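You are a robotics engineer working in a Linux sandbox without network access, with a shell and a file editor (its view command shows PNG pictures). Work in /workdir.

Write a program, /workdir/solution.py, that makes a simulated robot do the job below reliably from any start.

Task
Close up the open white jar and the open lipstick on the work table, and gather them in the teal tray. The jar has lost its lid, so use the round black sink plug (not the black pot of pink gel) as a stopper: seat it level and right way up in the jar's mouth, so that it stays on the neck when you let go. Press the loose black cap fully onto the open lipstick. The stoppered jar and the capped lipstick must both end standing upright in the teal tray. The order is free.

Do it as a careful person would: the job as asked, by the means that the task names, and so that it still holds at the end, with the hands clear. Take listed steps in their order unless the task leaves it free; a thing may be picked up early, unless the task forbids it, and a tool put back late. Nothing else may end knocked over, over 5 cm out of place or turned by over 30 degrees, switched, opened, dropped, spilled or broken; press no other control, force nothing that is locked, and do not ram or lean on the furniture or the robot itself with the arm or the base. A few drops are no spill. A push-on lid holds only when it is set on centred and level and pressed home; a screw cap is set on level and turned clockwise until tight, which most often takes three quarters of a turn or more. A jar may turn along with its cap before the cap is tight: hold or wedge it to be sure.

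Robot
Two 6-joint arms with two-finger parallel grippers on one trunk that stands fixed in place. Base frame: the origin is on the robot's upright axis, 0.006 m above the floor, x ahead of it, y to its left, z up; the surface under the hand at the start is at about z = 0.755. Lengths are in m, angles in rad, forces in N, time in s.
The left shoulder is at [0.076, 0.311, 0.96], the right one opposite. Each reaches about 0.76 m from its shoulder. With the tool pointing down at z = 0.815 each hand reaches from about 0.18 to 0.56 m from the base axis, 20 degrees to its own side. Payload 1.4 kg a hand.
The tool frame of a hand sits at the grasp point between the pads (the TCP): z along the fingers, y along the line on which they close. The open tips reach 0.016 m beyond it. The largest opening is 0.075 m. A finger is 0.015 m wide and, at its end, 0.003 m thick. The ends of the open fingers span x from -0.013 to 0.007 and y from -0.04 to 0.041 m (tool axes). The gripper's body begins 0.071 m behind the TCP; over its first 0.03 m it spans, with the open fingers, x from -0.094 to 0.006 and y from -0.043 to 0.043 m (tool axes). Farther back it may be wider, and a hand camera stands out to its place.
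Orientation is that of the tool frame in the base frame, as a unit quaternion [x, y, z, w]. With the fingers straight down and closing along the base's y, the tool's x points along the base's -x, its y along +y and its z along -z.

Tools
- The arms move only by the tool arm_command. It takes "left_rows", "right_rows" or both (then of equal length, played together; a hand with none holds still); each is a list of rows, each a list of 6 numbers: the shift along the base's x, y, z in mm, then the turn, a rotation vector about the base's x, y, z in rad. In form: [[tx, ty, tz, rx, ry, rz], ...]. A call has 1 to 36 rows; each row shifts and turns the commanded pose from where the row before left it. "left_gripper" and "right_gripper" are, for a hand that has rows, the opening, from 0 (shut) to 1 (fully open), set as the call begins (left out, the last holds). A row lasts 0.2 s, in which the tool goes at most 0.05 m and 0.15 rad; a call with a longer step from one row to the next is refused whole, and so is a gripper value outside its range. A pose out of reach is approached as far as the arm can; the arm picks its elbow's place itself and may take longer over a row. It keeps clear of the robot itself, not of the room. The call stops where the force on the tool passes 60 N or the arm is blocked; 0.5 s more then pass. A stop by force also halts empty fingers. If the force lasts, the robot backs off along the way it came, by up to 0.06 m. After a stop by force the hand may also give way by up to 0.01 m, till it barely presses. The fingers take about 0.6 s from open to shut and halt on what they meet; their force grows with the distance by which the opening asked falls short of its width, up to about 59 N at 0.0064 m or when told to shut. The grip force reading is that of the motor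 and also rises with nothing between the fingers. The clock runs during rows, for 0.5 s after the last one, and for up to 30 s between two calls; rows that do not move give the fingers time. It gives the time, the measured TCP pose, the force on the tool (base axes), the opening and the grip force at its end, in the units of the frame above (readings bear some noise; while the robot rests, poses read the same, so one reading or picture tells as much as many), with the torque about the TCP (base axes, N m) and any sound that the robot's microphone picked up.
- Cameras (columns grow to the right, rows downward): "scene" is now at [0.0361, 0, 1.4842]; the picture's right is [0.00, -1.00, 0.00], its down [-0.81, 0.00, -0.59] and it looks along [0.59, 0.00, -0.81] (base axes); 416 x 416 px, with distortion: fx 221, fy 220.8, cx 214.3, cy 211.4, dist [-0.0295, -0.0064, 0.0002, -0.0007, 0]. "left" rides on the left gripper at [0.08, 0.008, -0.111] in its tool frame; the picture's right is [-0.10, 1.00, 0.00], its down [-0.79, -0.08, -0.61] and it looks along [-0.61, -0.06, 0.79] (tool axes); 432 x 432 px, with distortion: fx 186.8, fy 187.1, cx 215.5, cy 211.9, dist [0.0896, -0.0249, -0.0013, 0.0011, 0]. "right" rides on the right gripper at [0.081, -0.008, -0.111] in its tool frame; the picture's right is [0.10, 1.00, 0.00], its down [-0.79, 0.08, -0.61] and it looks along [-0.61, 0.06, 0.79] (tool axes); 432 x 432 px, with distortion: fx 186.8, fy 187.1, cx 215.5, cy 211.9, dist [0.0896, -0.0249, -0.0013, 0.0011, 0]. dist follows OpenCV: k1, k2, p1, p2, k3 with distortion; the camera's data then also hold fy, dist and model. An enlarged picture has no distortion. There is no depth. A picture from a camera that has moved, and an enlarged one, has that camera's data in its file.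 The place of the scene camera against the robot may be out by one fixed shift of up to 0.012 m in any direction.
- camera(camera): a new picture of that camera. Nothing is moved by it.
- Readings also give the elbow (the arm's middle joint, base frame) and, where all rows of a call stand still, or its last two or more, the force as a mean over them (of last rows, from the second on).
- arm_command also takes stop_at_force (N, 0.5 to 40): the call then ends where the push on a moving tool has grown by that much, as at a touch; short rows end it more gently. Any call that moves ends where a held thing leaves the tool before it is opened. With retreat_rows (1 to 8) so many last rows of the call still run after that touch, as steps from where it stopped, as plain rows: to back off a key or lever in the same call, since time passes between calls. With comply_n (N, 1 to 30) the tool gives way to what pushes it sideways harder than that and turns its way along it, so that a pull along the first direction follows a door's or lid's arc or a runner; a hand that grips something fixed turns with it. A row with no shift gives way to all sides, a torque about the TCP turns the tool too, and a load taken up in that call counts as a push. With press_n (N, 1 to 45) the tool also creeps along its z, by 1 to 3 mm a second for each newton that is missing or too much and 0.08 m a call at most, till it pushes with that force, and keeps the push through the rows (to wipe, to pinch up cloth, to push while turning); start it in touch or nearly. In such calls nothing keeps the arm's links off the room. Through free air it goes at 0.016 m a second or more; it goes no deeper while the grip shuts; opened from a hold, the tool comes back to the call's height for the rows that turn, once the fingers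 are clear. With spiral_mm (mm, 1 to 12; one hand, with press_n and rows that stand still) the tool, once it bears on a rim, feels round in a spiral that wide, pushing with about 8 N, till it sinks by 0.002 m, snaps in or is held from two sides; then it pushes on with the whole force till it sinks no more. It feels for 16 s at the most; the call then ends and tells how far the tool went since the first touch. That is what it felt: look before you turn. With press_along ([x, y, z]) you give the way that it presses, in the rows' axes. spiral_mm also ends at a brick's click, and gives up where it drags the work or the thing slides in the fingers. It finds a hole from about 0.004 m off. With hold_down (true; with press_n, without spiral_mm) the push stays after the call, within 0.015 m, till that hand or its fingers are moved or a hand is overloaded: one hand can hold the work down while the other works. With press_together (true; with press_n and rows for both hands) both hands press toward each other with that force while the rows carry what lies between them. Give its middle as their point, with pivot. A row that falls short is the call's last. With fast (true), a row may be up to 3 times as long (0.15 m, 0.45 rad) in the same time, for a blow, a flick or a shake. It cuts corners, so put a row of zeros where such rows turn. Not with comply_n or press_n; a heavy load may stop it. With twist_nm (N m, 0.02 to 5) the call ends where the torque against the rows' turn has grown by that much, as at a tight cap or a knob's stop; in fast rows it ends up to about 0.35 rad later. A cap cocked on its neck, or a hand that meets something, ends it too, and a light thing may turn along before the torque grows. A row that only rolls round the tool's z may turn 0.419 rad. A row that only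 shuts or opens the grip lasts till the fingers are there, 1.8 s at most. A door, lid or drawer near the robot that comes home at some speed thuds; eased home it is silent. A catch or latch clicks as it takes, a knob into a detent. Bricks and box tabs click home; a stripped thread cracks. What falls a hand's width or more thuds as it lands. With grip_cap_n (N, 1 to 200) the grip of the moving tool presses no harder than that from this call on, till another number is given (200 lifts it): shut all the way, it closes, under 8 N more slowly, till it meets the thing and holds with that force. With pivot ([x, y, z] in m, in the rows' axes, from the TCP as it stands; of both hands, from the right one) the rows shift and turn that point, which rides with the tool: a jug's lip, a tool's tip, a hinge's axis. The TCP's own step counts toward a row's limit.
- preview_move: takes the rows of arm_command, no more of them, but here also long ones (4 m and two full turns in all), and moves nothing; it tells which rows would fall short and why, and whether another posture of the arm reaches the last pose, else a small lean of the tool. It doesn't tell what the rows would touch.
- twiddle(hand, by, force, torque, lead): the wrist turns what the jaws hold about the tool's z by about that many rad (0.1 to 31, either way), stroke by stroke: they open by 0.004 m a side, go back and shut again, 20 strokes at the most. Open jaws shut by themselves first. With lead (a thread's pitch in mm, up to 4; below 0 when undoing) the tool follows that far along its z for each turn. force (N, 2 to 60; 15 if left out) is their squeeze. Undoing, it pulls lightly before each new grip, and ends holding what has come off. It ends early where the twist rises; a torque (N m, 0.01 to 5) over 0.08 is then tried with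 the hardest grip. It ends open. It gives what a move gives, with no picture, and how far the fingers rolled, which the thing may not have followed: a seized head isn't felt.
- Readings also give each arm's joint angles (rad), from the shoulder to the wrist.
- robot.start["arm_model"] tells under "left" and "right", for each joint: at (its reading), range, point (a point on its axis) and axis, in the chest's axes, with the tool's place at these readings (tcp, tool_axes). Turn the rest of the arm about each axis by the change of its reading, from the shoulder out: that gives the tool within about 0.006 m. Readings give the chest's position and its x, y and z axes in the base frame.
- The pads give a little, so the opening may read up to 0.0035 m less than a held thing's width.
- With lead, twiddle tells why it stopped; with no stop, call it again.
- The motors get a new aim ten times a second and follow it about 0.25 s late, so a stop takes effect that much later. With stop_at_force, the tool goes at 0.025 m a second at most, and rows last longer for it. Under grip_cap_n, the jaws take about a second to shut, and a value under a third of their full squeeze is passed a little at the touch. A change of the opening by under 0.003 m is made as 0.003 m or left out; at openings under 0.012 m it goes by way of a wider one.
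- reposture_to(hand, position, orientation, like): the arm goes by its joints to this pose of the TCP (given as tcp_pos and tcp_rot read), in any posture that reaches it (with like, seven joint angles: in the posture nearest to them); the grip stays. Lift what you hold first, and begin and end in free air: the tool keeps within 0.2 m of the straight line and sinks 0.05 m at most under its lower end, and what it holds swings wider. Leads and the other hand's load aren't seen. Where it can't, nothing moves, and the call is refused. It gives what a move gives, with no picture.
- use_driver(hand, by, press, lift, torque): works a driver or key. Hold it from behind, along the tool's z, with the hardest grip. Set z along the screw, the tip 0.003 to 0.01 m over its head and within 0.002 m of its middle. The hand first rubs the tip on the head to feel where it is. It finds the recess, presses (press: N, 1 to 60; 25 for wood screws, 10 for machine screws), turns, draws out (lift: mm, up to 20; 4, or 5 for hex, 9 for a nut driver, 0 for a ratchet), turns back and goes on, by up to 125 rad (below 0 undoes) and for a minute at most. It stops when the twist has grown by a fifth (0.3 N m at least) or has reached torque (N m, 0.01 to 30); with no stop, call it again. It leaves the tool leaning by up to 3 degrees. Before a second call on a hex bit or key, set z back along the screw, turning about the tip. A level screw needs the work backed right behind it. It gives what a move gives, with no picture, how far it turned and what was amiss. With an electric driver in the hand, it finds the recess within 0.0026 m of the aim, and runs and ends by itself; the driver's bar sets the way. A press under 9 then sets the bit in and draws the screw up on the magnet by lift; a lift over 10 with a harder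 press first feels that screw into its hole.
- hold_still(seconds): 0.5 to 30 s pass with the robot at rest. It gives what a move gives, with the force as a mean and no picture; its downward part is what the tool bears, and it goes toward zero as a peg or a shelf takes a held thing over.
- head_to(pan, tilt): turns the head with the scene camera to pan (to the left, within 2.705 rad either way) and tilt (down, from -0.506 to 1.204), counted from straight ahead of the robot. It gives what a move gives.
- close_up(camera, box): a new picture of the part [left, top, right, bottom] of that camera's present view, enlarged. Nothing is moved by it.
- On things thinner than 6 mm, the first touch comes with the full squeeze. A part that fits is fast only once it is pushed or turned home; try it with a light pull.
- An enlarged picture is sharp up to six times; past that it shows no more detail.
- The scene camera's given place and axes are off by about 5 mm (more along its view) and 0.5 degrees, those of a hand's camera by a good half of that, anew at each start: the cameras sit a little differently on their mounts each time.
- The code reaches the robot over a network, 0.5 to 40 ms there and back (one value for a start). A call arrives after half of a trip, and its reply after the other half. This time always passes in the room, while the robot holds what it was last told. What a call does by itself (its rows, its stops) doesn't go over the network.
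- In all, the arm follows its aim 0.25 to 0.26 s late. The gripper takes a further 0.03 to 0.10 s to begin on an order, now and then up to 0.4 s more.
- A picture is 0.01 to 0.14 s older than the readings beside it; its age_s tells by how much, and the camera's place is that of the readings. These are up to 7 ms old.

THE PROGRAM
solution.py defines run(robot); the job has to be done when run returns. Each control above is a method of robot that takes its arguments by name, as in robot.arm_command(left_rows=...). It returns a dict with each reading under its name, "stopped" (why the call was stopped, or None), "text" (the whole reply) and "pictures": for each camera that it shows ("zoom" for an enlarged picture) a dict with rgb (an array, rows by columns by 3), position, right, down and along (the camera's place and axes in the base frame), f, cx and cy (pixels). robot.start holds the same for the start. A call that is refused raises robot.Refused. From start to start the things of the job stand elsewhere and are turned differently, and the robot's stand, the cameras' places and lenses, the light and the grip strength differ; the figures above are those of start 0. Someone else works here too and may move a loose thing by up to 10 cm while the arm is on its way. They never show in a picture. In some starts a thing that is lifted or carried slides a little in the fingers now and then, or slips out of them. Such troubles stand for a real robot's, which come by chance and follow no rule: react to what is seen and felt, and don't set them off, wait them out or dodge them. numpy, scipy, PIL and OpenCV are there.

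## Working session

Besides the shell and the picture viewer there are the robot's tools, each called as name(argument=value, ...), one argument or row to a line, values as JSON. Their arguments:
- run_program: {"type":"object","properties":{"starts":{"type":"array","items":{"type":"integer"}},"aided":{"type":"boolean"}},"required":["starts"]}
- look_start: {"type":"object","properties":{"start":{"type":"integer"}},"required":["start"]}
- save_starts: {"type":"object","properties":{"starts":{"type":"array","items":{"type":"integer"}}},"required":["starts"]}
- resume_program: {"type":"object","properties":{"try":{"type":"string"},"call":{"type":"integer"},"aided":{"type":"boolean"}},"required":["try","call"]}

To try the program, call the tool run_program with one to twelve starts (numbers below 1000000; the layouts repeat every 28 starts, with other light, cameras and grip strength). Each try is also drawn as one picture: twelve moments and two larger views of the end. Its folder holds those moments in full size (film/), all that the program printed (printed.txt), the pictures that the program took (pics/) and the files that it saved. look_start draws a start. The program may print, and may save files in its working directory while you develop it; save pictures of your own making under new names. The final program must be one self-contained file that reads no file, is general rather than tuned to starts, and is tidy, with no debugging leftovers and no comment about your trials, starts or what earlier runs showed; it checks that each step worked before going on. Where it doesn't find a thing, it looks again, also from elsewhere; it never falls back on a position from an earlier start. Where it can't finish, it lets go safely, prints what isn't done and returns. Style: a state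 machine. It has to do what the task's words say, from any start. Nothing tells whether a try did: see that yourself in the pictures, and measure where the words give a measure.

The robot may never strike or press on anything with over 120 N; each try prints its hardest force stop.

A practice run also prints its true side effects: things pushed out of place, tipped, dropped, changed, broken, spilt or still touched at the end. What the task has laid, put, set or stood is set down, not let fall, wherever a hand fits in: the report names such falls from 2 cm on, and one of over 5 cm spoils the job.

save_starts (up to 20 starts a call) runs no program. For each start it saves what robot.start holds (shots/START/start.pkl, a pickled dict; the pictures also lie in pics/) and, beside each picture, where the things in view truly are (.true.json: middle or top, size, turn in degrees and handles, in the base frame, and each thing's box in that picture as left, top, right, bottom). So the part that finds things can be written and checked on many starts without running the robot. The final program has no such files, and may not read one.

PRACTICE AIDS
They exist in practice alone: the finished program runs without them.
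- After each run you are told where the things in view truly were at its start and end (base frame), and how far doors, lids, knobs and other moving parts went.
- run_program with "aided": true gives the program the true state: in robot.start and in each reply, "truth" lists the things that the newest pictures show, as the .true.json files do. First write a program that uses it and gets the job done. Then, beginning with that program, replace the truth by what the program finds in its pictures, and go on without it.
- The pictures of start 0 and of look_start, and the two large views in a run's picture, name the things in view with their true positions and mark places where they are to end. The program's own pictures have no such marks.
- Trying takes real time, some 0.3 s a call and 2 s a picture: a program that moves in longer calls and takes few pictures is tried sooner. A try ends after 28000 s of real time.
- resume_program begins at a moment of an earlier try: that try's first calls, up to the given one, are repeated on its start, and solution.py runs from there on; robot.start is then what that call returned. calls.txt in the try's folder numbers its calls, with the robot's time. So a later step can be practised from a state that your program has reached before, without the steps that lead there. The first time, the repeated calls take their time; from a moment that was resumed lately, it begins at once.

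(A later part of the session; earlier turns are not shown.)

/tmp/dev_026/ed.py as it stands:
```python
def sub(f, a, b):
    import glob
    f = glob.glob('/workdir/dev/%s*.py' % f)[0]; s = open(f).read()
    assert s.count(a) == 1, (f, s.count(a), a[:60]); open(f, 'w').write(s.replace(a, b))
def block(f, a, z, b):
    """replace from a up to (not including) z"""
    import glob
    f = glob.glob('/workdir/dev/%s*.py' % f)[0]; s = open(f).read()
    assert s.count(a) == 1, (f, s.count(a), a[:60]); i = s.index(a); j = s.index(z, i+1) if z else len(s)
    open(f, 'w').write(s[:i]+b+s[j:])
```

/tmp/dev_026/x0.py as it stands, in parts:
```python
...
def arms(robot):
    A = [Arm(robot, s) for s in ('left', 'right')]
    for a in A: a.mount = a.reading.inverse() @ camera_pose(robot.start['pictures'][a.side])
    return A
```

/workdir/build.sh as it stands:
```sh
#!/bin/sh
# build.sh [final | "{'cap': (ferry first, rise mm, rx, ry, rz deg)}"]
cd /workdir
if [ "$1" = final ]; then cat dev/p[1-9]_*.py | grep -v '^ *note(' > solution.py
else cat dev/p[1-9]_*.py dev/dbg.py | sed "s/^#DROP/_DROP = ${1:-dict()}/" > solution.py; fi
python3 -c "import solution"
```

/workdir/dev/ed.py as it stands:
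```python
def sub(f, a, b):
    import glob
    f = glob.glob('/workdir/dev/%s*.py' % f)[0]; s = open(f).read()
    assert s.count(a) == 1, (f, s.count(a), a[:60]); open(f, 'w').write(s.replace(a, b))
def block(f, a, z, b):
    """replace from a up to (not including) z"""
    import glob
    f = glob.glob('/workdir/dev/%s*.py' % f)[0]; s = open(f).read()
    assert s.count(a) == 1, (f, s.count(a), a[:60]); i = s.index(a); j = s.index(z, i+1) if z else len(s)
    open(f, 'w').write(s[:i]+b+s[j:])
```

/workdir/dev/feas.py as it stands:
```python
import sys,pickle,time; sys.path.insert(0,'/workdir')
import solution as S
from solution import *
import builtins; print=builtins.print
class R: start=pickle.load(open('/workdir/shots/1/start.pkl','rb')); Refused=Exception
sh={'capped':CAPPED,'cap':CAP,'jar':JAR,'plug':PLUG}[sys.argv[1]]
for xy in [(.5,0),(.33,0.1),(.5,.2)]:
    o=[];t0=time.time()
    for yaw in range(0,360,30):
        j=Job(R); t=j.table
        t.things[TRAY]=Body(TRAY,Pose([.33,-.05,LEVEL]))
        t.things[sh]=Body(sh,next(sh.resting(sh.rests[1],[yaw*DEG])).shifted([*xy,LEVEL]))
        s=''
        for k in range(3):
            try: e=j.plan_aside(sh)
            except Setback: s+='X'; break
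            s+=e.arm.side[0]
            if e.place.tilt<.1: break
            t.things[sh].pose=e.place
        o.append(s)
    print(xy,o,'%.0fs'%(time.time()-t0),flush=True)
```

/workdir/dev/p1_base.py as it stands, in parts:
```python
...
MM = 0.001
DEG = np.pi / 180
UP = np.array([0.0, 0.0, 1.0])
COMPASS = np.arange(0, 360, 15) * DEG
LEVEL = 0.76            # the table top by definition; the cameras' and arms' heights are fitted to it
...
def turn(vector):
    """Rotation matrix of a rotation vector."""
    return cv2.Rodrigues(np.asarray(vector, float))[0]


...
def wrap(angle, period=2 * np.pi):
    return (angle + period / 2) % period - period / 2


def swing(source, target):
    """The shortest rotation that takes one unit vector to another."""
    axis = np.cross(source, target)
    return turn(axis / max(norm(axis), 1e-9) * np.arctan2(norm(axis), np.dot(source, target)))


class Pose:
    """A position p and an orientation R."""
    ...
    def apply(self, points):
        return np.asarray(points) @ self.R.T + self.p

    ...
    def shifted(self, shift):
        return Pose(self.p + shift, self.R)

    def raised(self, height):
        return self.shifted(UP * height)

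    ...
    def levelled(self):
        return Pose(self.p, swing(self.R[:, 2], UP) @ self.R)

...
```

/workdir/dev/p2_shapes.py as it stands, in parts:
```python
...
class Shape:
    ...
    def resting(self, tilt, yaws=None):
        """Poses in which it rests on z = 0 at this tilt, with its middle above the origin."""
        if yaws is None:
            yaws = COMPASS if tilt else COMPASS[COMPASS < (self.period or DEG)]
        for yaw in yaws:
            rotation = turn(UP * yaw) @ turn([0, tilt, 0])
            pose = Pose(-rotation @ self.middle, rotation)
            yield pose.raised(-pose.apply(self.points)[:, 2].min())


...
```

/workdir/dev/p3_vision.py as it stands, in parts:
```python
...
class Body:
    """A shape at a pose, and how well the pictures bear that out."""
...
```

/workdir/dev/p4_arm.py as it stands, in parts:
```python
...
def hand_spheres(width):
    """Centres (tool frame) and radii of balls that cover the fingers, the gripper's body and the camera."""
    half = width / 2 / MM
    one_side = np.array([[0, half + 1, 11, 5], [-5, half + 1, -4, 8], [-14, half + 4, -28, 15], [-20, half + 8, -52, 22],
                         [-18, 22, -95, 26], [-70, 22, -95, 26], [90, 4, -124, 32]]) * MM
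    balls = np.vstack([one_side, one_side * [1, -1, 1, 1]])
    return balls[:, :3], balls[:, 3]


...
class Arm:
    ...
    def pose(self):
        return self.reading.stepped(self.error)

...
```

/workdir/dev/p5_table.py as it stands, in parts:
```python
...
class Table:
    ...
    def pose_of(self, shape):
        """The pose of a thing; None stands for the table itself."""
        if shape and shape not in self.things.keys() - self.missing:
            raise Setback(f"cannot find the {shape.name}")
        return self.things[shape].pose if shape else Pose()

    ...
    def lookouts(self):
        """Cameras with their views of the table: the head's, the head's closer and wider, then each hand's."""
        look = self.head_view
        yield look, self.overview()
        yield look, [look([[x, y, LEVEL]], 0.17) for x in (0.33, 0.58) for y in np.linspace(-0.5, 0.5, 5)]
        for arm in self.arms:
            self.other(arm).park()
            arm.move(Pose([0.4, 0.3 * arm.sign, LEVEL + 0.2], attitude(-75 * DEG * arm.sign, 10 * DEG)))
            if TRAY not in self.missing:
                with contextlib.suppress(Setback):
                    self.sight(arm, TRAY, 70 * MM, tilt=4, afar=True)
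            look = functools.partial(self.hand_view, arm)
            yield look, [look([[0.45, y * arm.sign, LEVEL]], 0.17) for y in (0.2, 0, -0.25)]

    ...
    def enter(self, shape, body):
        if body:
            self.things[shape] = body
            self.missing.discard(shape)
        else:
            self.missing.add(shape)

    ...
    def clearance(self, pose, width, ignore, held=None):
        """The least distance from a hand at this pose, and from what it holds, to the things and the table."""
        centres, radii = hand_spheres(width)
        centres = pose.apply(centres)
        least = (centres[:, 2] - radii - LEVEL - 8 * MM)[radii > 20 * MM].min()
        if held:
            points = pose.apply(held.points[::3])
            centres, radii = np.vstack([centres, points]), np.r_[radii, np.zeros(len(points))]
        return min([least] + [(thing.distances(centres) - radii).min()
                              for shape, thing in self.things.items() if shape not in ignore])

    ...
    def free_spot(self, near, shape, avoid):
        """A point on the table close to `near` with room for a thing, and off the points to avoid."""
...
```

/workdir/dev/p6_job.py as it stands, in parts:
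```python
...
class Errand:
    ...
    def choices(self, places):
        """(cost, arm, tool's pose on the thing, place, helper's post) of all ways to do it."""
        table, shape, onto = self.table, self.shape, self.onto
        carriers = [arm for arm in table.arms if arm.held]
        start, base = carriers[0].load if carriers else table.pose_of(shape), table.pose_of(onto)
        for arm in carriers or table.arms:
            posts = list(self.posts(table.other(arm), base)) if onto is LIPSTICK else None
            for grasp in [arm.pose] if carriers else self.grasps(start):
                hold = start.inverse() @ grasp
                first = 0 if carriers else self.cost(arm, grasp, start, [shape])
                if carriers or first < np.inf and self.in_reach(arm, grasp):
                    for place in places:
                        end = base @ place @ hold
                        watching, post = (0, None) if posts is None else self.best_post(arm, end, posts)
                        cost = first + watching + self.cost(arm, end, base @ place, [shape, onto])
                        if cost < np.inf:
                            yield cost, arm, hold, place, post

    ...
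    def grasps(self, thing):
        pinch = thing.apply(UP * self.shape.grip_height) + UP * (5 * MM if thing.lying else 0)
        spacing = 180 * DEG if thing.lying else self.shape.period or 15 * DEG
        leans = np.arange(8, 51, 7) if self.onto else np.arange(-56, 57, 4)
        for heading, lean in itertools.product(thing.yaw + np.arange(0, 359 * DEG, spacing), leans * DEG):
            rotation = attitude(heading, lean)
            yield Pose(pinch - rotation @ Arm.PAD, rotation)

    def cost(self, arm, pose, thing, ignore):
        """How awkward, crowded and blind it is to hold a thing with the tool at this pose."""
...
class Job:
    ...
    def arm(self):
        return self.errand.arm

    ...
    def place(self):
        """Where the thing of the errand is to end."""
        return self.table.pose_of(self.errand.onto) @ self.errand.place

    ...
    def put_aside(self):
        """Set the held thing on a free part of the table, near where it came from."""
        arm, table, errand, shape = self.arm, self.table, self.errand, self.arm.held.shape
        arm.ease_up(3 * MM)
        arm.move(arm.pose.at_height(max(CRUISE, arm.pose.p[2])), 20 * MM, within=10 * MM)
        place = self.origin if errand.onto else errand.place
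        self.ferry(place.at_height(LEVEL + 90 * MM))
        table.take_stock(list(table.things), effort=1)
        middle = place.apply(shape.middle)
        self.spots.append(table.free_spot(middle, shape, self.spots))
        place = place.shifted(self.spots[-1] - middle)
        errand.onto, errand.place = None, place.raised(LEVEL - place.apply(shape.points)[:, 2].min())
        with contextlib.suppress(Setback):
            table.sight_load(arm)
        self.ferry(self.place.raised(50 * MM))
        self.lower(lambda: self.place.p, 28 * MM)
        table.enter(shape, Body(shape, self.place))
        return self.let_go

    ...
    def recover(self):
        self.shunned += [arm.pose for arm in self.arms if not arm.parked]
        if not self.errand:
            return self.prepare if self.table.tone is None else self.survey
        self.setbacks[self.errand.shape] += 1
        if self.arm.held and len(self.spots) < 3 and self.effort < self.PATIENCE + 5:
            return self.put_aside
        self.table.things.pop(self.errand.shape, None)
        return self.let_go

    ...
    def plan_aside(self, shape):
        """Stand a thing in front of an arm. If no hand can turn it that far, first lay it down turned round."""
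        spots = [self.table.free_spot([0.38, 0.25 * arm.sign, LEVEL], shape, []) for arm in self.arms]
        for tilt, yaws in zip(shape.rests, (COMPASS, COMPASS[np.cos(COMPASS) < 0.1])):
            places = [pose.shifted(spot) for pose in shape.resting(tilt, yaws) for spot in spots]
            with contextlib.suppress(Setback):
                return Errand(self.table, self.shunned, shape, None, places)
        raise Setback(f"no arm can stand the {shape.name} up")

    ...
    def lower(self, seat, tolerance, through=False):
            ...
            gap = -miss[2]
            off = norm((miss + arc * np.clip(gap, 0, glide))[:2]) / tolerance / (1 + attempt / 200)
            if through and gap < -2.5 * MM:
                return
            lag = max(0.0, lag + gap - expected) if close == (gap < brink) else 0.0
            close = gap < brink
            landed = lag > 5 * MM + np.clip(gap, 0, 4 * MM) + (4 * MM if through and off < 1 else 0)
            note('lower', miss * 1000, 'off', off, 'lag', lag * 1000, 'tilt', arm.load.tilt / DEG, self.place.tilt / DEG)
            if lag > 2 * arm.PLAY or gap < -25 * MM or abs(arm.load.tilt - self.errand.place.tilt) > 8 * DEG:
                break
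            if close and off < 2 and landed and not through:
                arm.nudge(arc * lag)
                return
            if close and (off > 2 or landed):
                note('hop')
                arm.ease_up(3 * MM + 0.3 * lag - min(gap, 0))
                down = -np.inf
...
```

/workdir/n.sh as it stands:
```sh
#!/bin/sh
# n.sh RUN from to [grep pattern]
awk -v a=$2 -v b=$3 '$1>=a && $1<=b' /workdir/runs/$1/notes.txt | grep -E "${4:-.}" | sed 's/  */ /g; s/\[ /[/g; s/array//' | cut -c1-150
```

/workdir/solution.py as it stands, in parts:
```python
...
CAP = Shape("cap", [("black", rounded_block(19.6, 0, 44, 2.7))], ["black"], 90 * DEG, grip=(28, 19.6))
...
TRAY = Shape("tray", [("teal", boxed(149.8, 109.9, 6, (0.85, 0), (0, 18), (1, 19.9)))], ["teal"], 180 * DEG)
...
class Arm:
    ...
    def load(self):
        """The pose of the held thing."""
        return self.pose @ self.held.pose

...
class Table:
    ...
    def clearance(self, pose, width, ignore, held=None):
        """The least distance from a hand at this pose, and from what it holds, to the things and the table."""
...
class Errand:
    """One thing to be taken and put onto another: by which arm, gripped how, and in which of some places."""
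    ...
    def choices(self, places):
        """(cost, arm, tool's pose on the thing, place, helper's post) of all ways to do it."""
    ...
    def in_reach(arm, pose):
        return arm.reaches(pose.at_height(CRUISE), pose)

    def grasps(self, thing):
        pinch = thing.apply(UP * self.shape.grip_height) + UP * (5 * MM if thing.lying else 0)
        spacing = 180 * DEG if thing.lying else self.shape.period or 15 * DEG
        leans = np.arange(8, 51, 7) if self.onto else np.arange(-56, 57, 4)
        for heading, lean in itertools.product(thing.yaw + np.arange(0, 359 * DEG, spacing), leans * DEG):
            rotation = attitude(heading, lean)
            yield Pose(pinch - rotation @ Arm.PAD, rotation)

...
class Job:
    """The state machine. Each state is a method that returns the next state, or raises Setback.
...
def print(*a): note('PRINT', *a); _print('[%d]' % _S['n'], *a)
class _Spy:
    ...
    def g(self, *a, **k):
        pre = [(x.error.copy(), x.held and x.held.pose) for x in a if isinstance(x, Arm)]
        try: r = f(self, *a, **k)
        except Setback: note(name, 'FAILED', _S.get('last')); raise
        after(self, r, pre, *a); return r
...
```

run_program(
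  starts=[2,8],
  aided=true,
)

```text
start 2: the program ran to its end; ended at 609 s after 765 calls; force stops 1, the hardest at 62 N; side effects: tray lipstick/cap tipped; picture: runs/032_start2/film.png
truly, at the start (base frame, m): lipstick middle [0.36, 0.157, 0.784], turned -19.0 degrees; nail remover jar middle [0.485, -0.045, 0.791], turned -9.0 degrees; teal sorting tray top [0.35, 0.028, 0.754], turned 6.0 degrees; plug middle [0.38, -0.12, 0.764], turned -36.0 degrees; lipstick cap middle [0.416, 0.192, 0.773], turned 97.0 degrees; sorting tray middle [0.35, 0.028, 0.761], turned 6.0 degrees; settled polish bottle middle [0.603, -0.097, 0.788], turned -83.0 degrees; settled polish bottle middle [0.609, -0.147, 0.788], turned -83.0 degrees; settled polish bottle middle [0.596, -0.048, 0.788], turned -83.0 degrees; used tip bar middle [0.561, 0.16, 0.76], turned 103.0 degrees; bare tip bar middle [0.547, 0.274, 0.76], turned 97.0 degrees; badge blank middle [0.626, -0.205, 0.755], turned -83.0 degrees; used tip bar middle [0.606, 0.165, 0.76], turned 106.0 degrees; filled resin mould middle [0.595, 0.043, 0.758], turned 105.0 degrees; bare tip bar middle [0.592, 0.279, 0.76], turned 100.0 degrees; badge blank middle [0.635, -0.28, 0.755], turned -83.0 degrees
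truly, at the end (base frame, m): lipstick middle [0.394, 0.139, 0.784], turned -19.0 degrees; nail remover jar middle [0.327, 0.028, 0.795], turned -6.0 degrees; teal sorting tray top [0.35, 0.028, 0.754], turned 6.0 degrees; plug middle [0.326, 0.028, 0.848], turned -30.0 degrees; lipstick cap middle [0.313, 0.198, 0.761], turned 73.0 degrees; painted tip bar middle [0.533, 0.388, 0.76], turned 91.0 degrees; painted tip bar middle [0.577, 0.393, 0.76], turned 94.0 degrees; bare tip bar middle [0.547, 0.274, 0.76], turned 97.0 degrees
truly, parts that move: electric nail file switch slides from 0 (shut) to 12 (open) mm: 0 at the start, 0 to 0 on the way, 0 at the end; remover tin lid turns from 0 (shut) to 105 (open) degrees: -0 at the start, -0 to -0 on the way, -0 at the end
[46] carry: the cap slipped out of the fingers
[294] thread_cap: the cap does not go down into its place
[356] approach: the left arm was stopped: stopped in row 1 (left hand): the force on the tool passed its limit at 62 N (the readings are from after the stop); the commanded pose is now the measured one
[555] thread_cap: the cap does not go down into its place
[635] put_aside: the cap does not go down into its place
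[663] put_aside: the cap does not go down into its place
[691] put_aside: the cap does not go down into its place
[712] approach: the cap is not where it was
[755] choose: cannot find the capped lipstick; cannot find the cap
[765] not done: the cap is not seated on the open lipstick
[765] not done: the capped lipstick is not upright in the tray
cpu 53 {'lip': (394, 139, 784, -19, 0), 'jar': (327, 28, 795, -6, 0), 'plug': (326, 28, 848, -30, 0), 'tray': (350, 28, 761, 6, 0), 'cap': (313, 198, 761, 73, 90)}

start 8: the program ran to its end; ended at 661 s after 853 calls; force stops 1, the hardest at 60 N; side effects: none; picture: runs/032_start8/film.png
truly, at the start (base frame, m): lipstick middle [0.506, 0.049, 0.793], turned -146.0 degrees; nail remover jar middle [0.442, -0.135, 0.8], turned -35.0 degrees; teal sorting tray top [0.365, 0.027, 0.764], turned -72.0 degrees; plug middle [0.34, -0.158, 0.774], turned 179.0 degrees; sorting tray middle [0.365, 0.027, 0.77], turned -72.0 degrees; settled polish bottle middle [0.578, -0.199, 0.797], turned -95.0 degrees; settled polish bottle middle [0.583, -0.149, 0.797], turned -95.0 degrees; settled polish bottle middle [0.587, -0.1, 0.797], turned -95.0 degrees; badge blank middle [0.583, -0.26, 0.764], turned -95.0 degrees; filled resin mould middle [0.605, -0.011, 0.767], turned 93.0 degrees; lipstick cap middle [0.461, 0.173, 0.782], turned 85.0 degrees; badge blank middle [0.569, -0.409, 0.764], turned -95.0 degrees; remover tin lid middle [0.679, -0.188, 0.784], turned to -0.0 degrees (shut 0.0, open 105.0); polish remover tin middle [0.68, -0.188, 0.77], turned -95.0 degrees; painted tip bar middle [0.617, 0.34, 0.769], turned 79.0 degrees
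truly, at the end (base frame, m): lipstick middle [0.353, 0.066, 0.797], turned -133.0 degrees; nail remover jar middle [0.376, 0.004, 0.804], turned -22.0 degrees; teal sorting tray top [0.365, 0.027, 0.764], turned -72.0 degrees; plug middle [0.375, 0.004, 0.858], turned -164.0 degrees; silver ring middle [0.56, -0.509, 0.764], turned 85.0 degrees; badge blank middle [0.569, -0.409, 0.764], turned -95.0 degrees; silver bangle middle [0.554, -0.584, 0.766], turned 85.0 degrees; badge blank middle [0.576, -0.335, 0.764], turned -95.0 degrees; steel cuff middle [0.547, -0.658, 0.77], turned 85.0 degrees
truly, parts that move: remover tin lid turns from 0 (shut) to 105 (open) degrees: -0 at the start, -0 to -0 on the way, -0 at the end; electric nail file switch slides from 0 (shut) to 12 (open) mm: 0 at the start, 0 to 0 on the way, 0 at the end
[49] carry: the cap slipped out of the fingers
[199] thread_cap: the cap does not go down into its place
[267] approach: the left arm was stopped: stopped in row 1 (left hand): the force on the tool passed its limit at 60 N (the readings are from after the stop); the commanded pose is now the measured one
[465] thread_cap: the cap does not go down into its place
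[853] done
cpu 51 {'lip': (353, 66, 797, -133, 0), 'jar': (376, 4, 804, -22, 0), 'plug': (375, 4, 858, -164, 0), 'tray': (365, 27, 770, -72, 0), 'cap': (353, 66, 817, -133, 0)}
```

```bash
cd /workdir && ./n.sh 032_start8 199 290 | grep -v "lower\|confirm [pjt]" | tail -42 | cut -c1-120; echo; ./n.sh 032_start2 46 160 "ERRAND|true lip" | uniq -f1 | head -20; ./n.sh 032_start2 590 640 | grep -v "confirm [pjt]" | cut -c1-120 | awk 'NR<24 || NR%3==0'
```

```text
222 load cap m0.95 s1.00 w 19.40 d [1.3 0.1 -1.1 -1.6 -1.6 -2.7] tilt 179.17
224 true cap 393 254 838 y4 t178
225 true cap 392 254 818 y3 t178
226 true cap 392 254 806 y3 t178
227 true cap 393 254 797 y3 t178
228 true cap 393 255 795 y3 t178
229 true cap 392 255 794 y3 t178
230 true cap 390 255 790 y3 t179
231 true cap 390 256 788 y3 t179
232 true cap 389 256 786 y3 t179
233 true cap 388 256 784 y3 t180
234 true cap 387 256 782 y3 t180
235 true cap 388 256 782 y3 t180
236 true cap 390 256 782 y3 t179
237 true cap 391 256 782 y3 t179
238 == put_aside over 183.30
239 true cap 391 256 782 y3 t180
241 == let_go over 187.00
244 confirm cap m0.82 s1.00 (([389.3, 259.1, 804. ]), -86, 180)
245 confirm open l m0.75 s0.89 (([508.7, 50.1, 760.6]), 32, 0)
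248 == survey over 191.10
248 __init__ FAILED tray m0.96 s0.98
248 ERRAND cap to table90 left [(94, -48, -1), (-90, 42, 5)]
252 sight left cap m0.63 s0.86 err [-1.8 13.2 -0.3 -0.9 0.1 4.5] d [-1.8 13.2 -0.3 -0.9 0.1 4.5]
254 sight left cap m0.69 s0.78 err [-2.3 11.7 0.1 -0.5 0.4 4.4] d [-0.5 -1.5 0.3 0.4 0.3 -0.1]
258 sight left cap m0.56 s0.82 err [-2.7 10.1 -0.1 -0.5 0.4 4.5] d [-0.4 -1.6 -0.2 0. -0. 0.1]
261 sight left cap m0.51 s0.81 err [-2.6 10.1 1. -0.5 0.4 4.5] d [0.2 0. 1.1 -0. -0. 0. ]
265 sight left cap m0.50 s0.79 err [-0.8 10.2 5.1 -0.5 0.4 4.7] d [1.7 0.1 4.1 0. -0. 0.2]
267 HEARD None STOP stopped in row 1 (left hand): the force on the tool passed its limit at 60 N (the readings are from 
267 approach FAILED cap m0.50 s0.79
267 PRINT approach: the left arm was stopped: stopped in row 1 (left hand): the force on the tool passed its limit at 60
267 == recover over 211.20
270 == let_go over 215.20
273 confirm cap m0.01 s0.47 None
274 confirm cap m0.30 s0.32 None
275 confirm open l m0.75 s0.89 (([508.7, 50.2, 760.6]), 32, 0)
282 confirm cap m0.82 s1.00 (([389.3, 259.2, 760. ]), 4, 0)
282 == survey over 221.90
282 ERRAND jar to tray right [(30, 22, 77), (48, 22, 108)]
285 calib finger m0.32 s0.84 [78.5 -8.6 -107.3]
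287 sight right jar m0.76 s0.95 err [-3.2 0.2 -1.8 -0.4 1.1 -0. ] d [-3.2 0.2 -1.8 -0.4 1.1 -0. ]
289 sight right jar m0.75 s0.97 err [-3.6 1.5 0.1 -0.5 1.2 -0. ] d [-0.4 1.3 1.9 -0.1 0.1 -0. ]

 60 ERRAND cap to table90 left [(19, 4, 13), (-90, 4, 29)]
113 ERRAND cap to table90 left [(89, 12, 28), (-15, 12, 26)]
590 true cap 374 264 774 y-84 t176
590 lower [5. 0.2 -4.9] off 0.23 lag 8.98 tilt 177.43 180.00
591 lower [5.2 -0.7 -4.9] off 0.23 lag 10.98 tilt 177.46 180.00
592 == put_aside over 470.40
593 true cap 372 265 773 y-82 t180
595 == let_go over 474.10
598 confirm cap m0.84 s0.98 (([378.6, 270.9, 804. ]), 7, 180)
599 confirm open l m0.77 s0.95 (([399.6, 143.8, 759.9]), 70, 0)
602 == survey over 478.10
602 __init__ FAILED tray m0.96 s0.95
602 ERRAND cap to table90 left [(7, 44, 6), (75, -46, -3)]
606 sight left cap m0.87 s0.87 err [-1.8 4.1 21.6 -1.8 -8.1 -1.2] d [-8.9 7.8 17. -1.8 -8.1 -1.2]
608 sight left cap m0.86 s0.97 err [0.1 2.4 20.1 -1.7 -7.8 -0.3] d [1.9 -1.7 -1.5 0.1 0.3 0.9]
610 sight left cap m0.77 s0.97 err [2.6 3.2 21. -1.7 -7.8 -0.1] d [2.6 0.9 0.9 -0. -0. 0.2]
612 sight left cap m0.77 s0.82 err [3.5 2.3 21.7 -1.7 -7.9 0.1] d [0.9 -1. 0.7 0. -0. 0.2]
612 == approach over 490.10
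613 true cap 372 264 773 y-83 t180
614 == take over 494.00
615 true cap 373 264 773 y-83 t180
616 true cap 374 264 774 y-83 t180
617 true cap 376 263 778 y-83 t179
618 true cap 374 263 791 y-83 t179
619 load cap m0.91 s1.00 w 19.20 d [-2. -1.4 1.6 -0.1 -0.5 0.2] tilt 178.68
619 == lift over 497.00
622 true cap 378 263 902 y-83 t178
629 load cap m0.97 s1.00 w 19.20 d [0.1 0. -0.2 0. 0.1 0. ] tilt 84.62
632 true cap 375 254 782 y-12 t93
633 lower [-2.1 -0.8 -31.6] off 0.01 lag 9.90 tilt 88.49 90.00
635 true cap 377 254 782 y-12 t91
635 PRINT put_aside: the cap does not go down into its place
```

```bash
cd /workdir && python3 - <<'E'
import sys; sys.path.insert(0,'dev')
from ed import *
sub('p4','[-70, 22, -95, 26]','[-85, 20, -85, 30]')
sub('p5','LEVEL - 8 * MM)[radii','LEVEL - 12 * MM)[radii')
sub('p6','''        pinch = thing.apply(UP * self.shape.grip_height) + UP * (5 * MM if thing.lying else 0)
''','''        pinch = thing.apply(UP * self.shape.grip_height)
        pinch[2] = pinch[2] + 5 * MM if thing.lying else max(pinch[2], LEVEL + self.shape.grip_height)
''')
sub('p1','''        return Pose(self.p, swing(self.R[:, 2], UP) @ self.R)''','''        """This pose with the axis that is nearest to vertical set exactly so."""
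        axis = self.R[:, np.abs(self.R[2]).argmax()]
        return Pose(self.p, swing(axis, UP * np.sign(axis[2])) @ self.R)''')
block('p6','''        """Stand a thing in front of an arm.''','''            with contextlib.suppress(Setback):
                return Errand''','''        """Stand a thing in front of an arm, or if no hand can turn it that far, first lay it down turned round.

        The table limits the hand's lean, so the thing may be left to settle through the last few degrees."""
        spots = [self.table.free_spot([0.38, 0.25 * arm.sign, LEVEL], shape, []) for arm in self.arms]
        for tilts, yaws in [((0, 6), COMPASS), ((90, 110), COMPASS[np.cos(COMPASS) < -0.6]), ((90,), COMPASS[6::12])]:
            places = [pose.shifted(spot) for tilt in tilts for pose in shape.resting(tilt * DEG, yaws) for spot in spots]
''')
sub('p6','''        errand.onto, errand.place = None, place.raised(LEVEL - place.apply(shape.points)[:, 2].min())''','''        errand.onto, errand.place = None, shape.grounded(place).raised(LEVEL)''')
sub('p6','''        table.enter(shape, Body(shape, self.place))''','''        table.enter(shape, Body(shape, shape.grounded(self.place.levelled()).raised(LEVEL)))''')
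sub('p2','''            pose = Pose(-rotation @ self.middle, rotation)
            yield pose.raised(-pose.apply(self.points)[:, 2].min())
''','''            yield self.grounded(Pose(-rotation @ self.middle, rotation))

    def grounded(self, pose):
        return pose.raised(-pose.apply(self.points)[:, 2].min())
''')
sub('p6','np.arange(-56, 57, 4)','np.arange(-54, 55, 3)')
sub('p6','cost = first + watching + self.cost(','cost = first + watching + 5 * abs(np.sin(2 * place.tilt)) + self.cost(')
E
./build.sh "{'cap': (0, 30, 25, 0, 0)}"; sed -i 's/if e.place.tilt<.1: break/if e.place.tilt<.2: s+="%d"%(e.place.tilt\/DEG+.5); break/; s/t.things\[sh\].pose=e.place/t.things[sh].pose=sh.grounded(e.place.levelled()).raised(LEVEL)/; s/sh.rests\[1\]/float(sys.argv[2])*DEG/' dev/feas.py
export OMP_NUM_THREADS=1; (timeout 500 python3 dev/feas.py capped 90 > /tmp/a.txt & (timeout 250 python3 dev/feas.py cap 90; timeout 250 python3 dev/feas.py cap 180) > /tmp/b.txt; wait); cat /tmp/a.txt /tmp/b.txt
```

```text
(0.5, 0) ['ll6', 'll6', 'rr6', 'l6', 'l6', 'l6', 'l6', 'r6', 'r6', 'r6', 'll6', 'rr6'] 17s
(0.33, 0.1) ['ll6', 'll6', 'l6', 'l6', 'l6', 'l6', 'l6', 'r6', 'l6', 'r6', 'r6', 'll6'] 12s
(0.5, 0.2) ['ll6', 'll6', 'll6', 'l6', 'l6', 'l6', 'l6', 'l6', 'l6', 'll6', 'll6', 'll6'] 22s
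(0.5, 0) ['ll6', 'll6', 'rr6', 'l6', 'l6', 'l6', 'l6', 'r6', 'r6', 'r6', 'll6', 'rr6'] 17s
(0.33, 0.1) ['ll6', 'll6', 'l6', 'l6', 'l6', 'l6', 'l6', 'r6', 'r6', 'r6', 'r6', 'll6'] 14s
(0.5, 0.2) ['ll6', 'll6', 'll6', 'l6', 'l6', 'l6', 'l6', 'l6', 'l6', 'll6', 'll6', 'll6'] 22s
(0.5, 0) ['X', 'X', 'X', 'X', 'X', 'X', 'X', 'X', 'X', 'X', 'X', 'X'] 57s
(0.33, 0.1) ['X', 'X', 'X', 'X', 'X', 'X', 'X', 'X', 'X', 'X', 'X', 'X'] 60s
(0.5, 0.2) ['X', 'X', 'X', 'X', 'X', 'X', 'X', 'X', 'X', 'X', 'X', 'X'] 57s
```

```bash
cd /workdir && export OMP_NUM_THREADS=1; python3 - <<'E'
import sys,pickle,time; sys.path.insert(0,'/workdir')
from solution import *
import builtins; print=builtins.print
class R: start=pickle.load(open('/workdir/shots/1/start.pkl','rb')); Refused=Exception
j=Job(R); t=j.table; sh=CAP
t.things[TRAY]=Body(TRAY,Pose([.33,-.05,LEVEL]))
t.things[sh]=Body(sh,next(sh.resting(np.pi,[0.])).shifted([.4,.25,LEVEL]))
e=Errand.__new__(Errand); e.table=t; e.shunned=[]; e.shape=sh; e.onto=None; e.opening=.046
st=t.things[sh].pose; print(st.p*1000, st.lying)
G=list(e.grasps(st))
print([(round(-np.arcsin(g.R[2,0])/DEG), round(1000*t.clearance(g,.046,[sh])), e.in_reach(j.arms[0],g)) for g in G[:37:3]])
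pl=[p.shifted([.38,.25,LEVEL]) for p in sh.resting(110*DEG,COMPASS)]
C=sorted(e.choices(pl),key=lambda c:c[0]); print(len(C))
ok=[c for c in C if e.in_reach(c[1],c[3]@c[2])]
print(sorted({round(c[3].yaw/DEG) for c in ok}))
E
```

```text
[400. 250. 804.] False
[(-54, -28, False), (-45, -8, False), (-36, 11, False), (-27, 29, False), (-18, 44, False), (-9, 48, False), (0, 52, False), (9, 54, False), (18, 55, False), (27, 54, False), (36, 35, False), (45, 11, False), (54, -14, False)]
0
[]
```

```bash
cd /workdir && python3 - <<'E'
import sys; sys.path.insert(0,'dev')
from ed import *
sub('p6','''            places = [pose.shifted(spot) for tilt in tilts for pose in shape.resting(tilt * DEG, yaws) for spot in spots]
''','''            places = [pose.shifted(spot) @ roll for tilt, spot, roll in itertools.product(tilts, spots, rolls)
                      for pose in shape.resting(tilt * DEG, yaws)]
''')
sub('p6','''        for tilts, yaws in [((0, 6)''','''        rolls = [Pose(R=turn(UP * angle)) for angle in COMPASS[::6 if self.table.pose_of(shape).tilt > 135 * DEG else 24]]
        for tilts, yaws in [((0, 6)''')
sub('p6','''        self.table.things.pop(self.errand.shape, None)
''','''        if self.setbacks[self.errand.shape] % 3 == 0:       # it may have been mistaken for something else
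            self.table.things.pop(self.errand.shape, None)
''')
E
./build.sh "{'cap': (0, 30, 25, 0, 0)}"; export OMP_NUM_THREADS=1; sed -i 's/range(0,360,30)/range(0,360,30) if sys.argv[2]=="90" else range(0,90,20)/' dev/feas.py; timeout 450 python3 dev/feas.py cap 180
```

```text
(0.5, 0) ['X', 'X', 'X', 'X', 'X'] 35s
(0.33, 0.1) ['X', 'X', 'X', 'X', 'X'] 54s
(0.5, 0.2) ['X', 'X', 'X', 'X', 'X'] 36s
```

run_program(
  starts=[2,5],
  aided=true,
)

```text
start 2: the program ran to its end; ended at 290 s after 408 calls; force stops 0; side effects: none; picture: runs/033_start2/film.png
truly, at the start (base frame, m): lipstick middle [0.36, 0.157, 0.784], turned -19.0 degrees; nail remover jar middle [0.485, -0.045, 0.791], turned -9.0 degrees; teal sorting tray top [0.35, 0.028, 0.754], turned 6.0 degrees; plug middle [0.38, -0.12, 0.764], turned -36.0 degrees; lipstick cap middle [0.416, 0.192, 0.773], turned 97.0 degrees; sorting tray middle [0.35, 0.028, 0.761], turned 6.0 degrees; settled polish bottle middle [0.603, -0.097, 0.788], turned -83.0 degrees; settled polish bottle middle [0.609, -0.147, 0.788], turned -83.0 degrees; settled polish bottle middle [0.596, -0.048, 0.788], turned -83.0 degrees; used tip bar middle [0.561, 0.16, 0.76], turned 103.0 degrees; bare tip bar middle [0.547, 0.274, 0.76], turned 97.0 degrees; badge blank middle [0.626, -0.205, 0.755], turned -83.0 degrees; used tip bar middle [0.606, 0.165, 0.76], turned 106.0 degrees; filled resin mould middle [0.595, 0.043, 0.758], turned 105.0 degrees; bare tip bar middle [0.592, 0.279, 0.76], turned 100.0 degrees; badge blank middle [0.635, -0.28, 0.755], turned -83.0 degrees
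truly, at the end (base frame, m): lipstick middle [0.31, 0.02, 0.788], turned -56.0 degrees; nail remover jar middle [0.378, 0.033, 0.795], turned 8.0 degrees; teal sorting tray top [0.35, 0.028, 0.754], turned 6.0 degrees; plug middle [0.377, 0.033, 0.848], turned -15.0 degrees; painted tip bar middle [0.533, 0.388, 0.76], turned 91.0 degrees; painted tip bar middle [0.577, 0.393, 0.76], turned 94.0 degrees; bare tip bar middle [0.547, 0.274, 0.76], turned 97.0 degrees
truly, parts that move: electric nail file switch slides from 0 (shut) to 12 (open) mm: 0 at the start, 0 to 0 on the way, 0 at the end; remover tin lid turns from 0 (shut) to 105 (open) degrees: -0 at the start, -0 to -0 on the way, -0 at the end
[45] carry: the cap slipped out of the fingers
[408] done
cpu 26 {'lip': (310, 20, 788, -56, 0), 'jar': (378, 33, 795, 8, 0), 'plug': (377, 33, 848, -15, 0), 'tray': (350, 28, 761, 6, 0), 'cap': (310, 20, 807, -144, 0)}

start 5: the program ran to its end; ended at 411 s after 473 calls; force stops 0; side effects: tray lipstick/cap tipped; picture: runs/033_start5/film.png
truly, at the start (base frame, m): lipstick middle [0.486, 0.23, 0.8], turned -11.0 degrees; nail remover jar middle [0.459, -0.088, 0.807], turned -173.0 degrees; teal sorting tray top [0.337, -0.005, 0.771], turned 62.0 degrees; plug middle [0.379, -0.26, 0.781], turned -22.0 degrees; sorting tray middle [0.337, -0.005, 0.777], turned 62.0 degrees; lipstick cap middle [0.442, 0.162, 0.789], turned 85.0 degrees; settled polish bottle middle [0.568, -0.111, 0.804], turned -95.0 degrees; settled polish bottle middle [0.563, -0.16, 0.804], turned -95.0 degrees; filled resin mould middle [0.586, -0.022, 0.774], turned 93.0 degrees; badge blank middle [0.563, -0.271, 0.771], turned -95.0 degrees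; painted tip bar middle [0.598, 0.328, 0.776], turned 79.0 degrees; used tip bar middle [0.577, 0.099, 0.776], turned 91.0 degrees
truly, at the end (base frame, m): lipstick middle [0.487, 0.23, 0.8], turned -11.0 degrees; nail remover jar middle [0.325, -0.026, 0.811], turned -160.0 degrees; teal sorting tray top [0.337, -0.005, 0.771], turned 62.0 degrees; plug middle [0.324, -0.027, 0.865], turned 25.0 degrees; lipstick cap middle [0.33, -0.158, 0.777], turned 136.0 degrees; badge blank middle [0.55, -0.42, 0.771], turned -95.0 degrees; silver ring middle [0.54, -0.52, 0.771], turned 85.0 degrees; badge blank middle [0.556, -0.346, 0.771], turned -95.0 degrees; silver bangle middle [0.534, -0.595, 0.773], turned 85.0 degrees
truly, parts that move: electric nail file switch slides from 0 (shut) to 12 (open) mm: 0 at the start, 0 to 0 on the way, 0 at the end; remover tin lid turns from 0 (shut) to 105 (open) degrees: -0 at the start, -0 to -0 on the way, -0 at the end
[46] carry: the cap slipped out of the fingers
[192] thread_cap: the cap does not go down into its place
[357] put_aside: the cap does not go down into its place
[458] choose: cannot find the capped lipstick; no arm can stand the cap up
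[463] choose: cannot find the capped lipstick; no arm can stand the cap up
[468] choose: cannot find the capped lipstick; no arm can stand the cap up
[473] not done: the cap is not seated on the open lipstick
[473] not done: the capped lipstick is not upright in the tray
cpu 63 {'lip': (487, 230, 800, -11, 0), 'jar': (325, -26, 811, -160, 0), 'plug': (324, -27, 865, 25, 0), 'tray': (337, -5, 777, 62, 0), 'cap': (330, -158, 777, 136, 90)}
```

```bash
cd /workdir && python3 - <<'E'
import sys; sys.path.insert(0,'dev')
from ed import *
sub('p6','((90,), COMPASS[6::12])','((90, 110), COMPASS[6::12])')
sub('p6','COMPASS[np.cos(COMPASS) < -0.6]','COMPASS[9:16]')
E
./build.sh "{'cap': (0, 30, 25, 0, 0)}"; export OMP_NUM_THREADS=1; timeout 450 python3 dev/feas.py cap 180;  ./n.sh 033_start5 46 460 "ERRAND"; ./n.sh 033_start5 335 400 | grep -v "confirm [pjto]" | cut -c1-110 | awk 'NR<28 || NR%4==0'
```

```text
(0.5, 0) ['lX', 'rX', 'lX', 'lX', 'lX'] 43s
(0.33, 0.1) ['lX', 'lX', 'lX', 'lX', 'lX'] 64s
(0.5, 0.2) ['lX', 'lX', 'lX', 'lX', 'lX'] 46s
 61 ERRAND cap to table6 left [(-88, 42, 6), (75, -42, -1)]
116 ERRAND cap to open lipstick left [(-16, 22, 55), (-10, 22, 85)]
238 ERRAND jar to tray right [(30, 22, 72), (46, 22, 104)]
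302 ERRAND cap to table110 right [(71, 48, -2), (-45, -22, 3)]
404 ERRAND plug to jar right [(0, 22, 49), (46, 22, 79)]
335 true cap 371 -184 827 y-39 t105
335 lower [-1.8 0.5 -23. ] off 0.02 lag 1.51 tilt 110.22 110.00
336 true cap 371 -184 818 y-39 t105
336 lower [-1.6 0.1 -14.3] off 0.01 lag 0.00 tilt 110.22 110.00
337 true cap 370 -184 817 y-39 t105
337 lower [-0.6 0.1 -12.4] off 0.03 lag 0.10 tilt 110.22 110.00
338 true cap 369 -184 813 y-41 t104
338 lower [0.7 -0.2 -8.8] off 0.08 lag 0.00 tilt 109.75 110.00
339 true cap 369 -184 812 y-41 t104
339 lower [0.4 -0.1 -8. ] off 0.06 lag 1.20 tilt 109.73 110.00
340 true cap 367 -184 809 y-42 t104
340 lower [2.6 0.1 -4.5] off 0.14 lag 0.00 tilt 109.44 110.00
341 true cap 366 -184 807 y-43 t104
341 lower [2.8 0.2 -2.9] off 0.13 lag 0.36 tilt 109.28 110.00
342 true cap 366 -185 806 y-44 t103
342 lower [3.9 0.1 -0.6] off 0.14 lag 0.02 tilt 109.11 110.00
343 true cap 365 -185 804 y-45 t103
343 lower [4.4 0.2 1. ] off 0.15 lag 0.48 tilt 108.94 110.00
344 true cap 365 -185 803 y-45 t103
344 lower [4.4 0.2 2.4] off 0.15 lag 1.06 tilt 108.84 110.00
345 true cap 363 -185 800 y-47 t103
345 lower [6.1 0.5 5.8] off 0.21 lag 0.00 tilt 108.51 110.00
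346 true cap 363 -185 799 y-47 t103
346 lower [6.4 0.3 6.5] off 0.21 lag 1.28 tilt 108.43 110.00
347 true cap 363 -185 797 y-47 t103
347 lower [6.2 -0.2 8.1] off 0.21 lag 1.68 tilt 108.43 110.00
348 true cap 361 -185 793 y-50 t102
348 lower [8.4 -0.2 12.3] off 0.28 lag 0.00 tilt 107.89 110.00
351 true cap 360 -185 788 y-53 t102
353 true cap 360 -185 785 y-53 t102
355 true cap 359 -185 782 y-55 t101
357 lower [11.1 -0.3 25.1] off 0.35 lag 5.61 tilt 106.80 110.00
359 true cap 359 -185 782 y-55 t101
365 true cap 371 -184 878 y-31 t105
373 true cap 344 -156 841 y-33 t104
375 true cap 341 -156 819 y-34 t104
377 true cap 339 -156 814 y-35 t104
379 true cap 336 -157 810 y-38 t103
381 lower [4.5 -0.1 -2.5] off 0.18 lag 1.63 tilt 109.08 110.00
383 lower [5.5 0.5 1.7] off 0.19 lag 1.46 tilt 108.79 110.00
385 lower [8.4 1. 7.3] off 0.28 lag 0.00 tilt 108.16 110.00
387 lower [10.1 1. 10.5] off 0.34 lag 0.73 tilt 107.87 110.00
389 lower [12. 1.1 14.7] off 0.40 lag 0.53 tilt 107.41 110.00
391 lower [11.5 0.9 17.2] off 0.38 lag 2.05 tilt 107.52 110.00
393 lower [11.8 0.8 17.5] off 0.38 lag 5.76 tilt 107.13 110.00
396 true plug 377 -263 781 y-22 t0
```

```bash
cd /workdir && python3 - <<'E'
import sys; sys.path.insert(0,'dev')
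from ed import *
sub('p1','''        """This pose with the axis that is nearest to vertical set exactly so."""
        axis = self.R[:, np.abs(self.R[2]).argmax()]
        return Pose(self.p, swing(axis, UP * np.sign(axis[2])) @ self.R)''','''        return Pose(self.p, swing(self.R[:, 2], UP) @ self.R)''')
sub('p6','''        table.enter(shape, Body(shape, shape.grounded(self.place.levelled()).raised(LEVEL)))''','''        settled, = shape.resting(place.tilt - wrap(place.tilt, 90 * DEG), [place.yaw])
        table.enter(shape, Body(shape, settled.shifted(self.spots[-1])))''')
sub('p6','gap < -25 * MM','gap < -12 * MM - tolerance')
E
./build.sh "{'cap': (0, 30, 25, 0, 0)}"; export OMP_NUM_THREADS=1; timeout 450 python3 dev/feas.py cap 180;  ./n.sh 033_start5 300 334 "sight|load"
```

```text
(0.5, 0) ['ll0', 'rr0', 'll0', 'll0', 'll0'] 37s
(0.33, 0.1) ['ll0', 'll0', 'll0', 'll0', 'll0'] 58s
(0.5, 0.2) ['ll0', 'll0', 'll0', 'll0', 'll0'] 38s
306 sight right cap m0.90 s1.00 err [11.9 -23.1 -26.5 -5.5 -1.2 3.2] d [6.8 -3.2 -12.8 -1.3 -1.9 -0.5]
308 sight right cap m0.92 s1.00 err [13.2 -21.7 -25.8 -5.8 -1.4 2.4] d [1.2 1.4 0.7 -0.3 -0.3 -0.8]
311 sight right cap m0.91 s0.99 err [10.8 -20.3 -24.6 -5.8 -1.5 2.1] d [-2.3 1.5 1.3 0. -0. -0.3]
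313 sight right cap m0.92 s0.99 err [10.3 -19.7 -24.7 -5.7 -1.4 1.5] d [-0.5 0.6 -0.1 0. 0. -0.6]
322 load cap m0.90 s0.98 w 19.30 d [0. 1.1 0.2 0.5 1.2 0.4] tilt 178.46
331 load cap m0.95 s1.00 w 19.30 d [-0.3 -0. 0.6 -0.1 0.5 -0. ] tilt 121.27
```

run_program(
  starts=[5,27],
  aided=true,
)

```text
start 5: the program ran to its end; ended at 559 s after 673 calls; force stops 0; side effects: none; picture: runs/034_start5/film.png
truly, at the start (base frame, m): lipstick middle [0.486, 0.23, 0.8], turned -11.0 degrees; nail remover jar middle [0.459, -0.088, 0.807], turned -173.0 degrees; teal sorting tray top [0.337, -0.005, 0.771], turned 62.0 degrees; plug middle [0.379, -0.26, 0.781], turned -22.0 degrees; sorting tray middle [0.337, -0.005, 0.777], turned 62.0 degrees; lipstick cap middle [0.442, 0.162, 0.789], turned 85.0 degrees; settled polish bottle middle [0.568, -0.111, 0.804], turned -95.0 degrees; settled polish bottle middle [0.563, -0.16, 0.804], turned -95.0 degrees; filled resin mould middle [0.586, -0.022, 0.774], turned 93.0 degrees; badge blank middle [0.563, -0.271, 0.771], turned -95.0 degrees; painted tip bar middle [0.598, 0.328, 0.776], turned 79.0 degrees; used tip bar middle [0.577, 0.099, 0.776], turned 91.0 degrees
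truly, at the end (base frame, m): lipstick middle [0.356, 0.034, 0.804], turned -42.0 degrees; nail remover jar middle [0.325, -0.027, 0.811], turned -159.0 degrees; teal sorting tray top [0.337, -0.005, 0.771], turned 62.0 degrees; plug middle [0.325, -0.028, 0.865], turned 25.0 degrees; silver ring middle [0.54, -0.52, 0.771], turned 85.0 degrees; badge blank middle [0.55, -0.42, 0.771], turned -95.0 degrees; silver bangle middle [0.534, -0.595, 0.773], turned 85.0 degrees; badge blank middle [0.556, -0.346, 0.771], turned -95.0 degrees
truly, parts that move: electric nail file switch slides from 0 (shut) to 12 (open) mm: 0 at the start, 0 to 0 on the way, 0 at the end; remover tin lid turns from 0 (shut) to 105 (open) degrees: -0 at the start, -0 to -0 on the way, -0 at the end
[46] carry: the cap slipped out of the fingers
[243] thread_cap: the cap does not go down into its place
[673] done
cpu 58 {'lip': (356, 34, 804, -42, 0), 'jar': (325, -27, 811, -159, 0), 'plug': (325, -28, 865, 25, 0), 'tray': (337, -5, 777, 62, 0), 'cap': (356, 34, 824, 47, 0)}

start 27: the program ran to its end; ended at 592 s after 727 calls; force stops 0; side effects: none; picture: runs/034_start27/film.png
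truly, at the start (base frame, m): lipstick middle [0.566, 0.194, 0.789], turned 87.0 degrees; nail remover jar middle [0.517, -0.052, 0.796], turned 80.0 degrees; teal sorting tray top [0.371, 0.026, 0.76], turned -90.0 degrees; plug middle [0.45, -0.26, 0.77], turned 70.0 degrees; sorting tray middle [0.371, 0.026, 0.766], turned -90.0 degrees; lipstick cap middle [0.483, 0.124, 0.778], turned 86.0 degrees; settled polish bottle middle [0.617, -0.144, 0.793], turned -94.0 degrees; settled polish bottle middle [0.614, -0.194, 0.793], turned -94.0 degrees
truly, at the end (base frame, m): lipstick middle [0.371, 0.07, 0.793], turned 45.0 degrees; nail remover jar middle [0.375, 0.003, 0.8], turned 94.0 degrees; teal sorting tray top [0.371, 0.026, 0.76], turned -90.0 degrees; plug middle [0.374, 0.003, 0.854], turned 116.0 degrees
truly, parts that move: electric nail file switch slides from 0 (shut) to 12 (open) mm: 0 at the start, 0 to 0 on the way, 0 at the end; remover tin lid turns from 0 (shut) to 105 (open) degrees: -0 at the start, -0 to -0 on the way, -0 at the end
[58] carry: the cap slipped out of the fingers
[251] thread_cap: the cap does not go down into its place
[727] done
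cpu 63 {'lip': (371, 70, 793, 45, 0), 'jar': (375, 3, 800, 94, 0), 'plug': (374, 3, 854, 116, 0), 'tray': (371, 26, 766, -90, 0), 'cap': (371, 70, 813, -46, 0)}
```

```bash
cd /workdir && ./build.sh "{'jar': (1, 0, 0, 0, 0), 'plug': (1, 0, 8, 0, 0), 'capped lipstick': (1, 0, 6, 0, 0)}"
```

```text
(no output)
```

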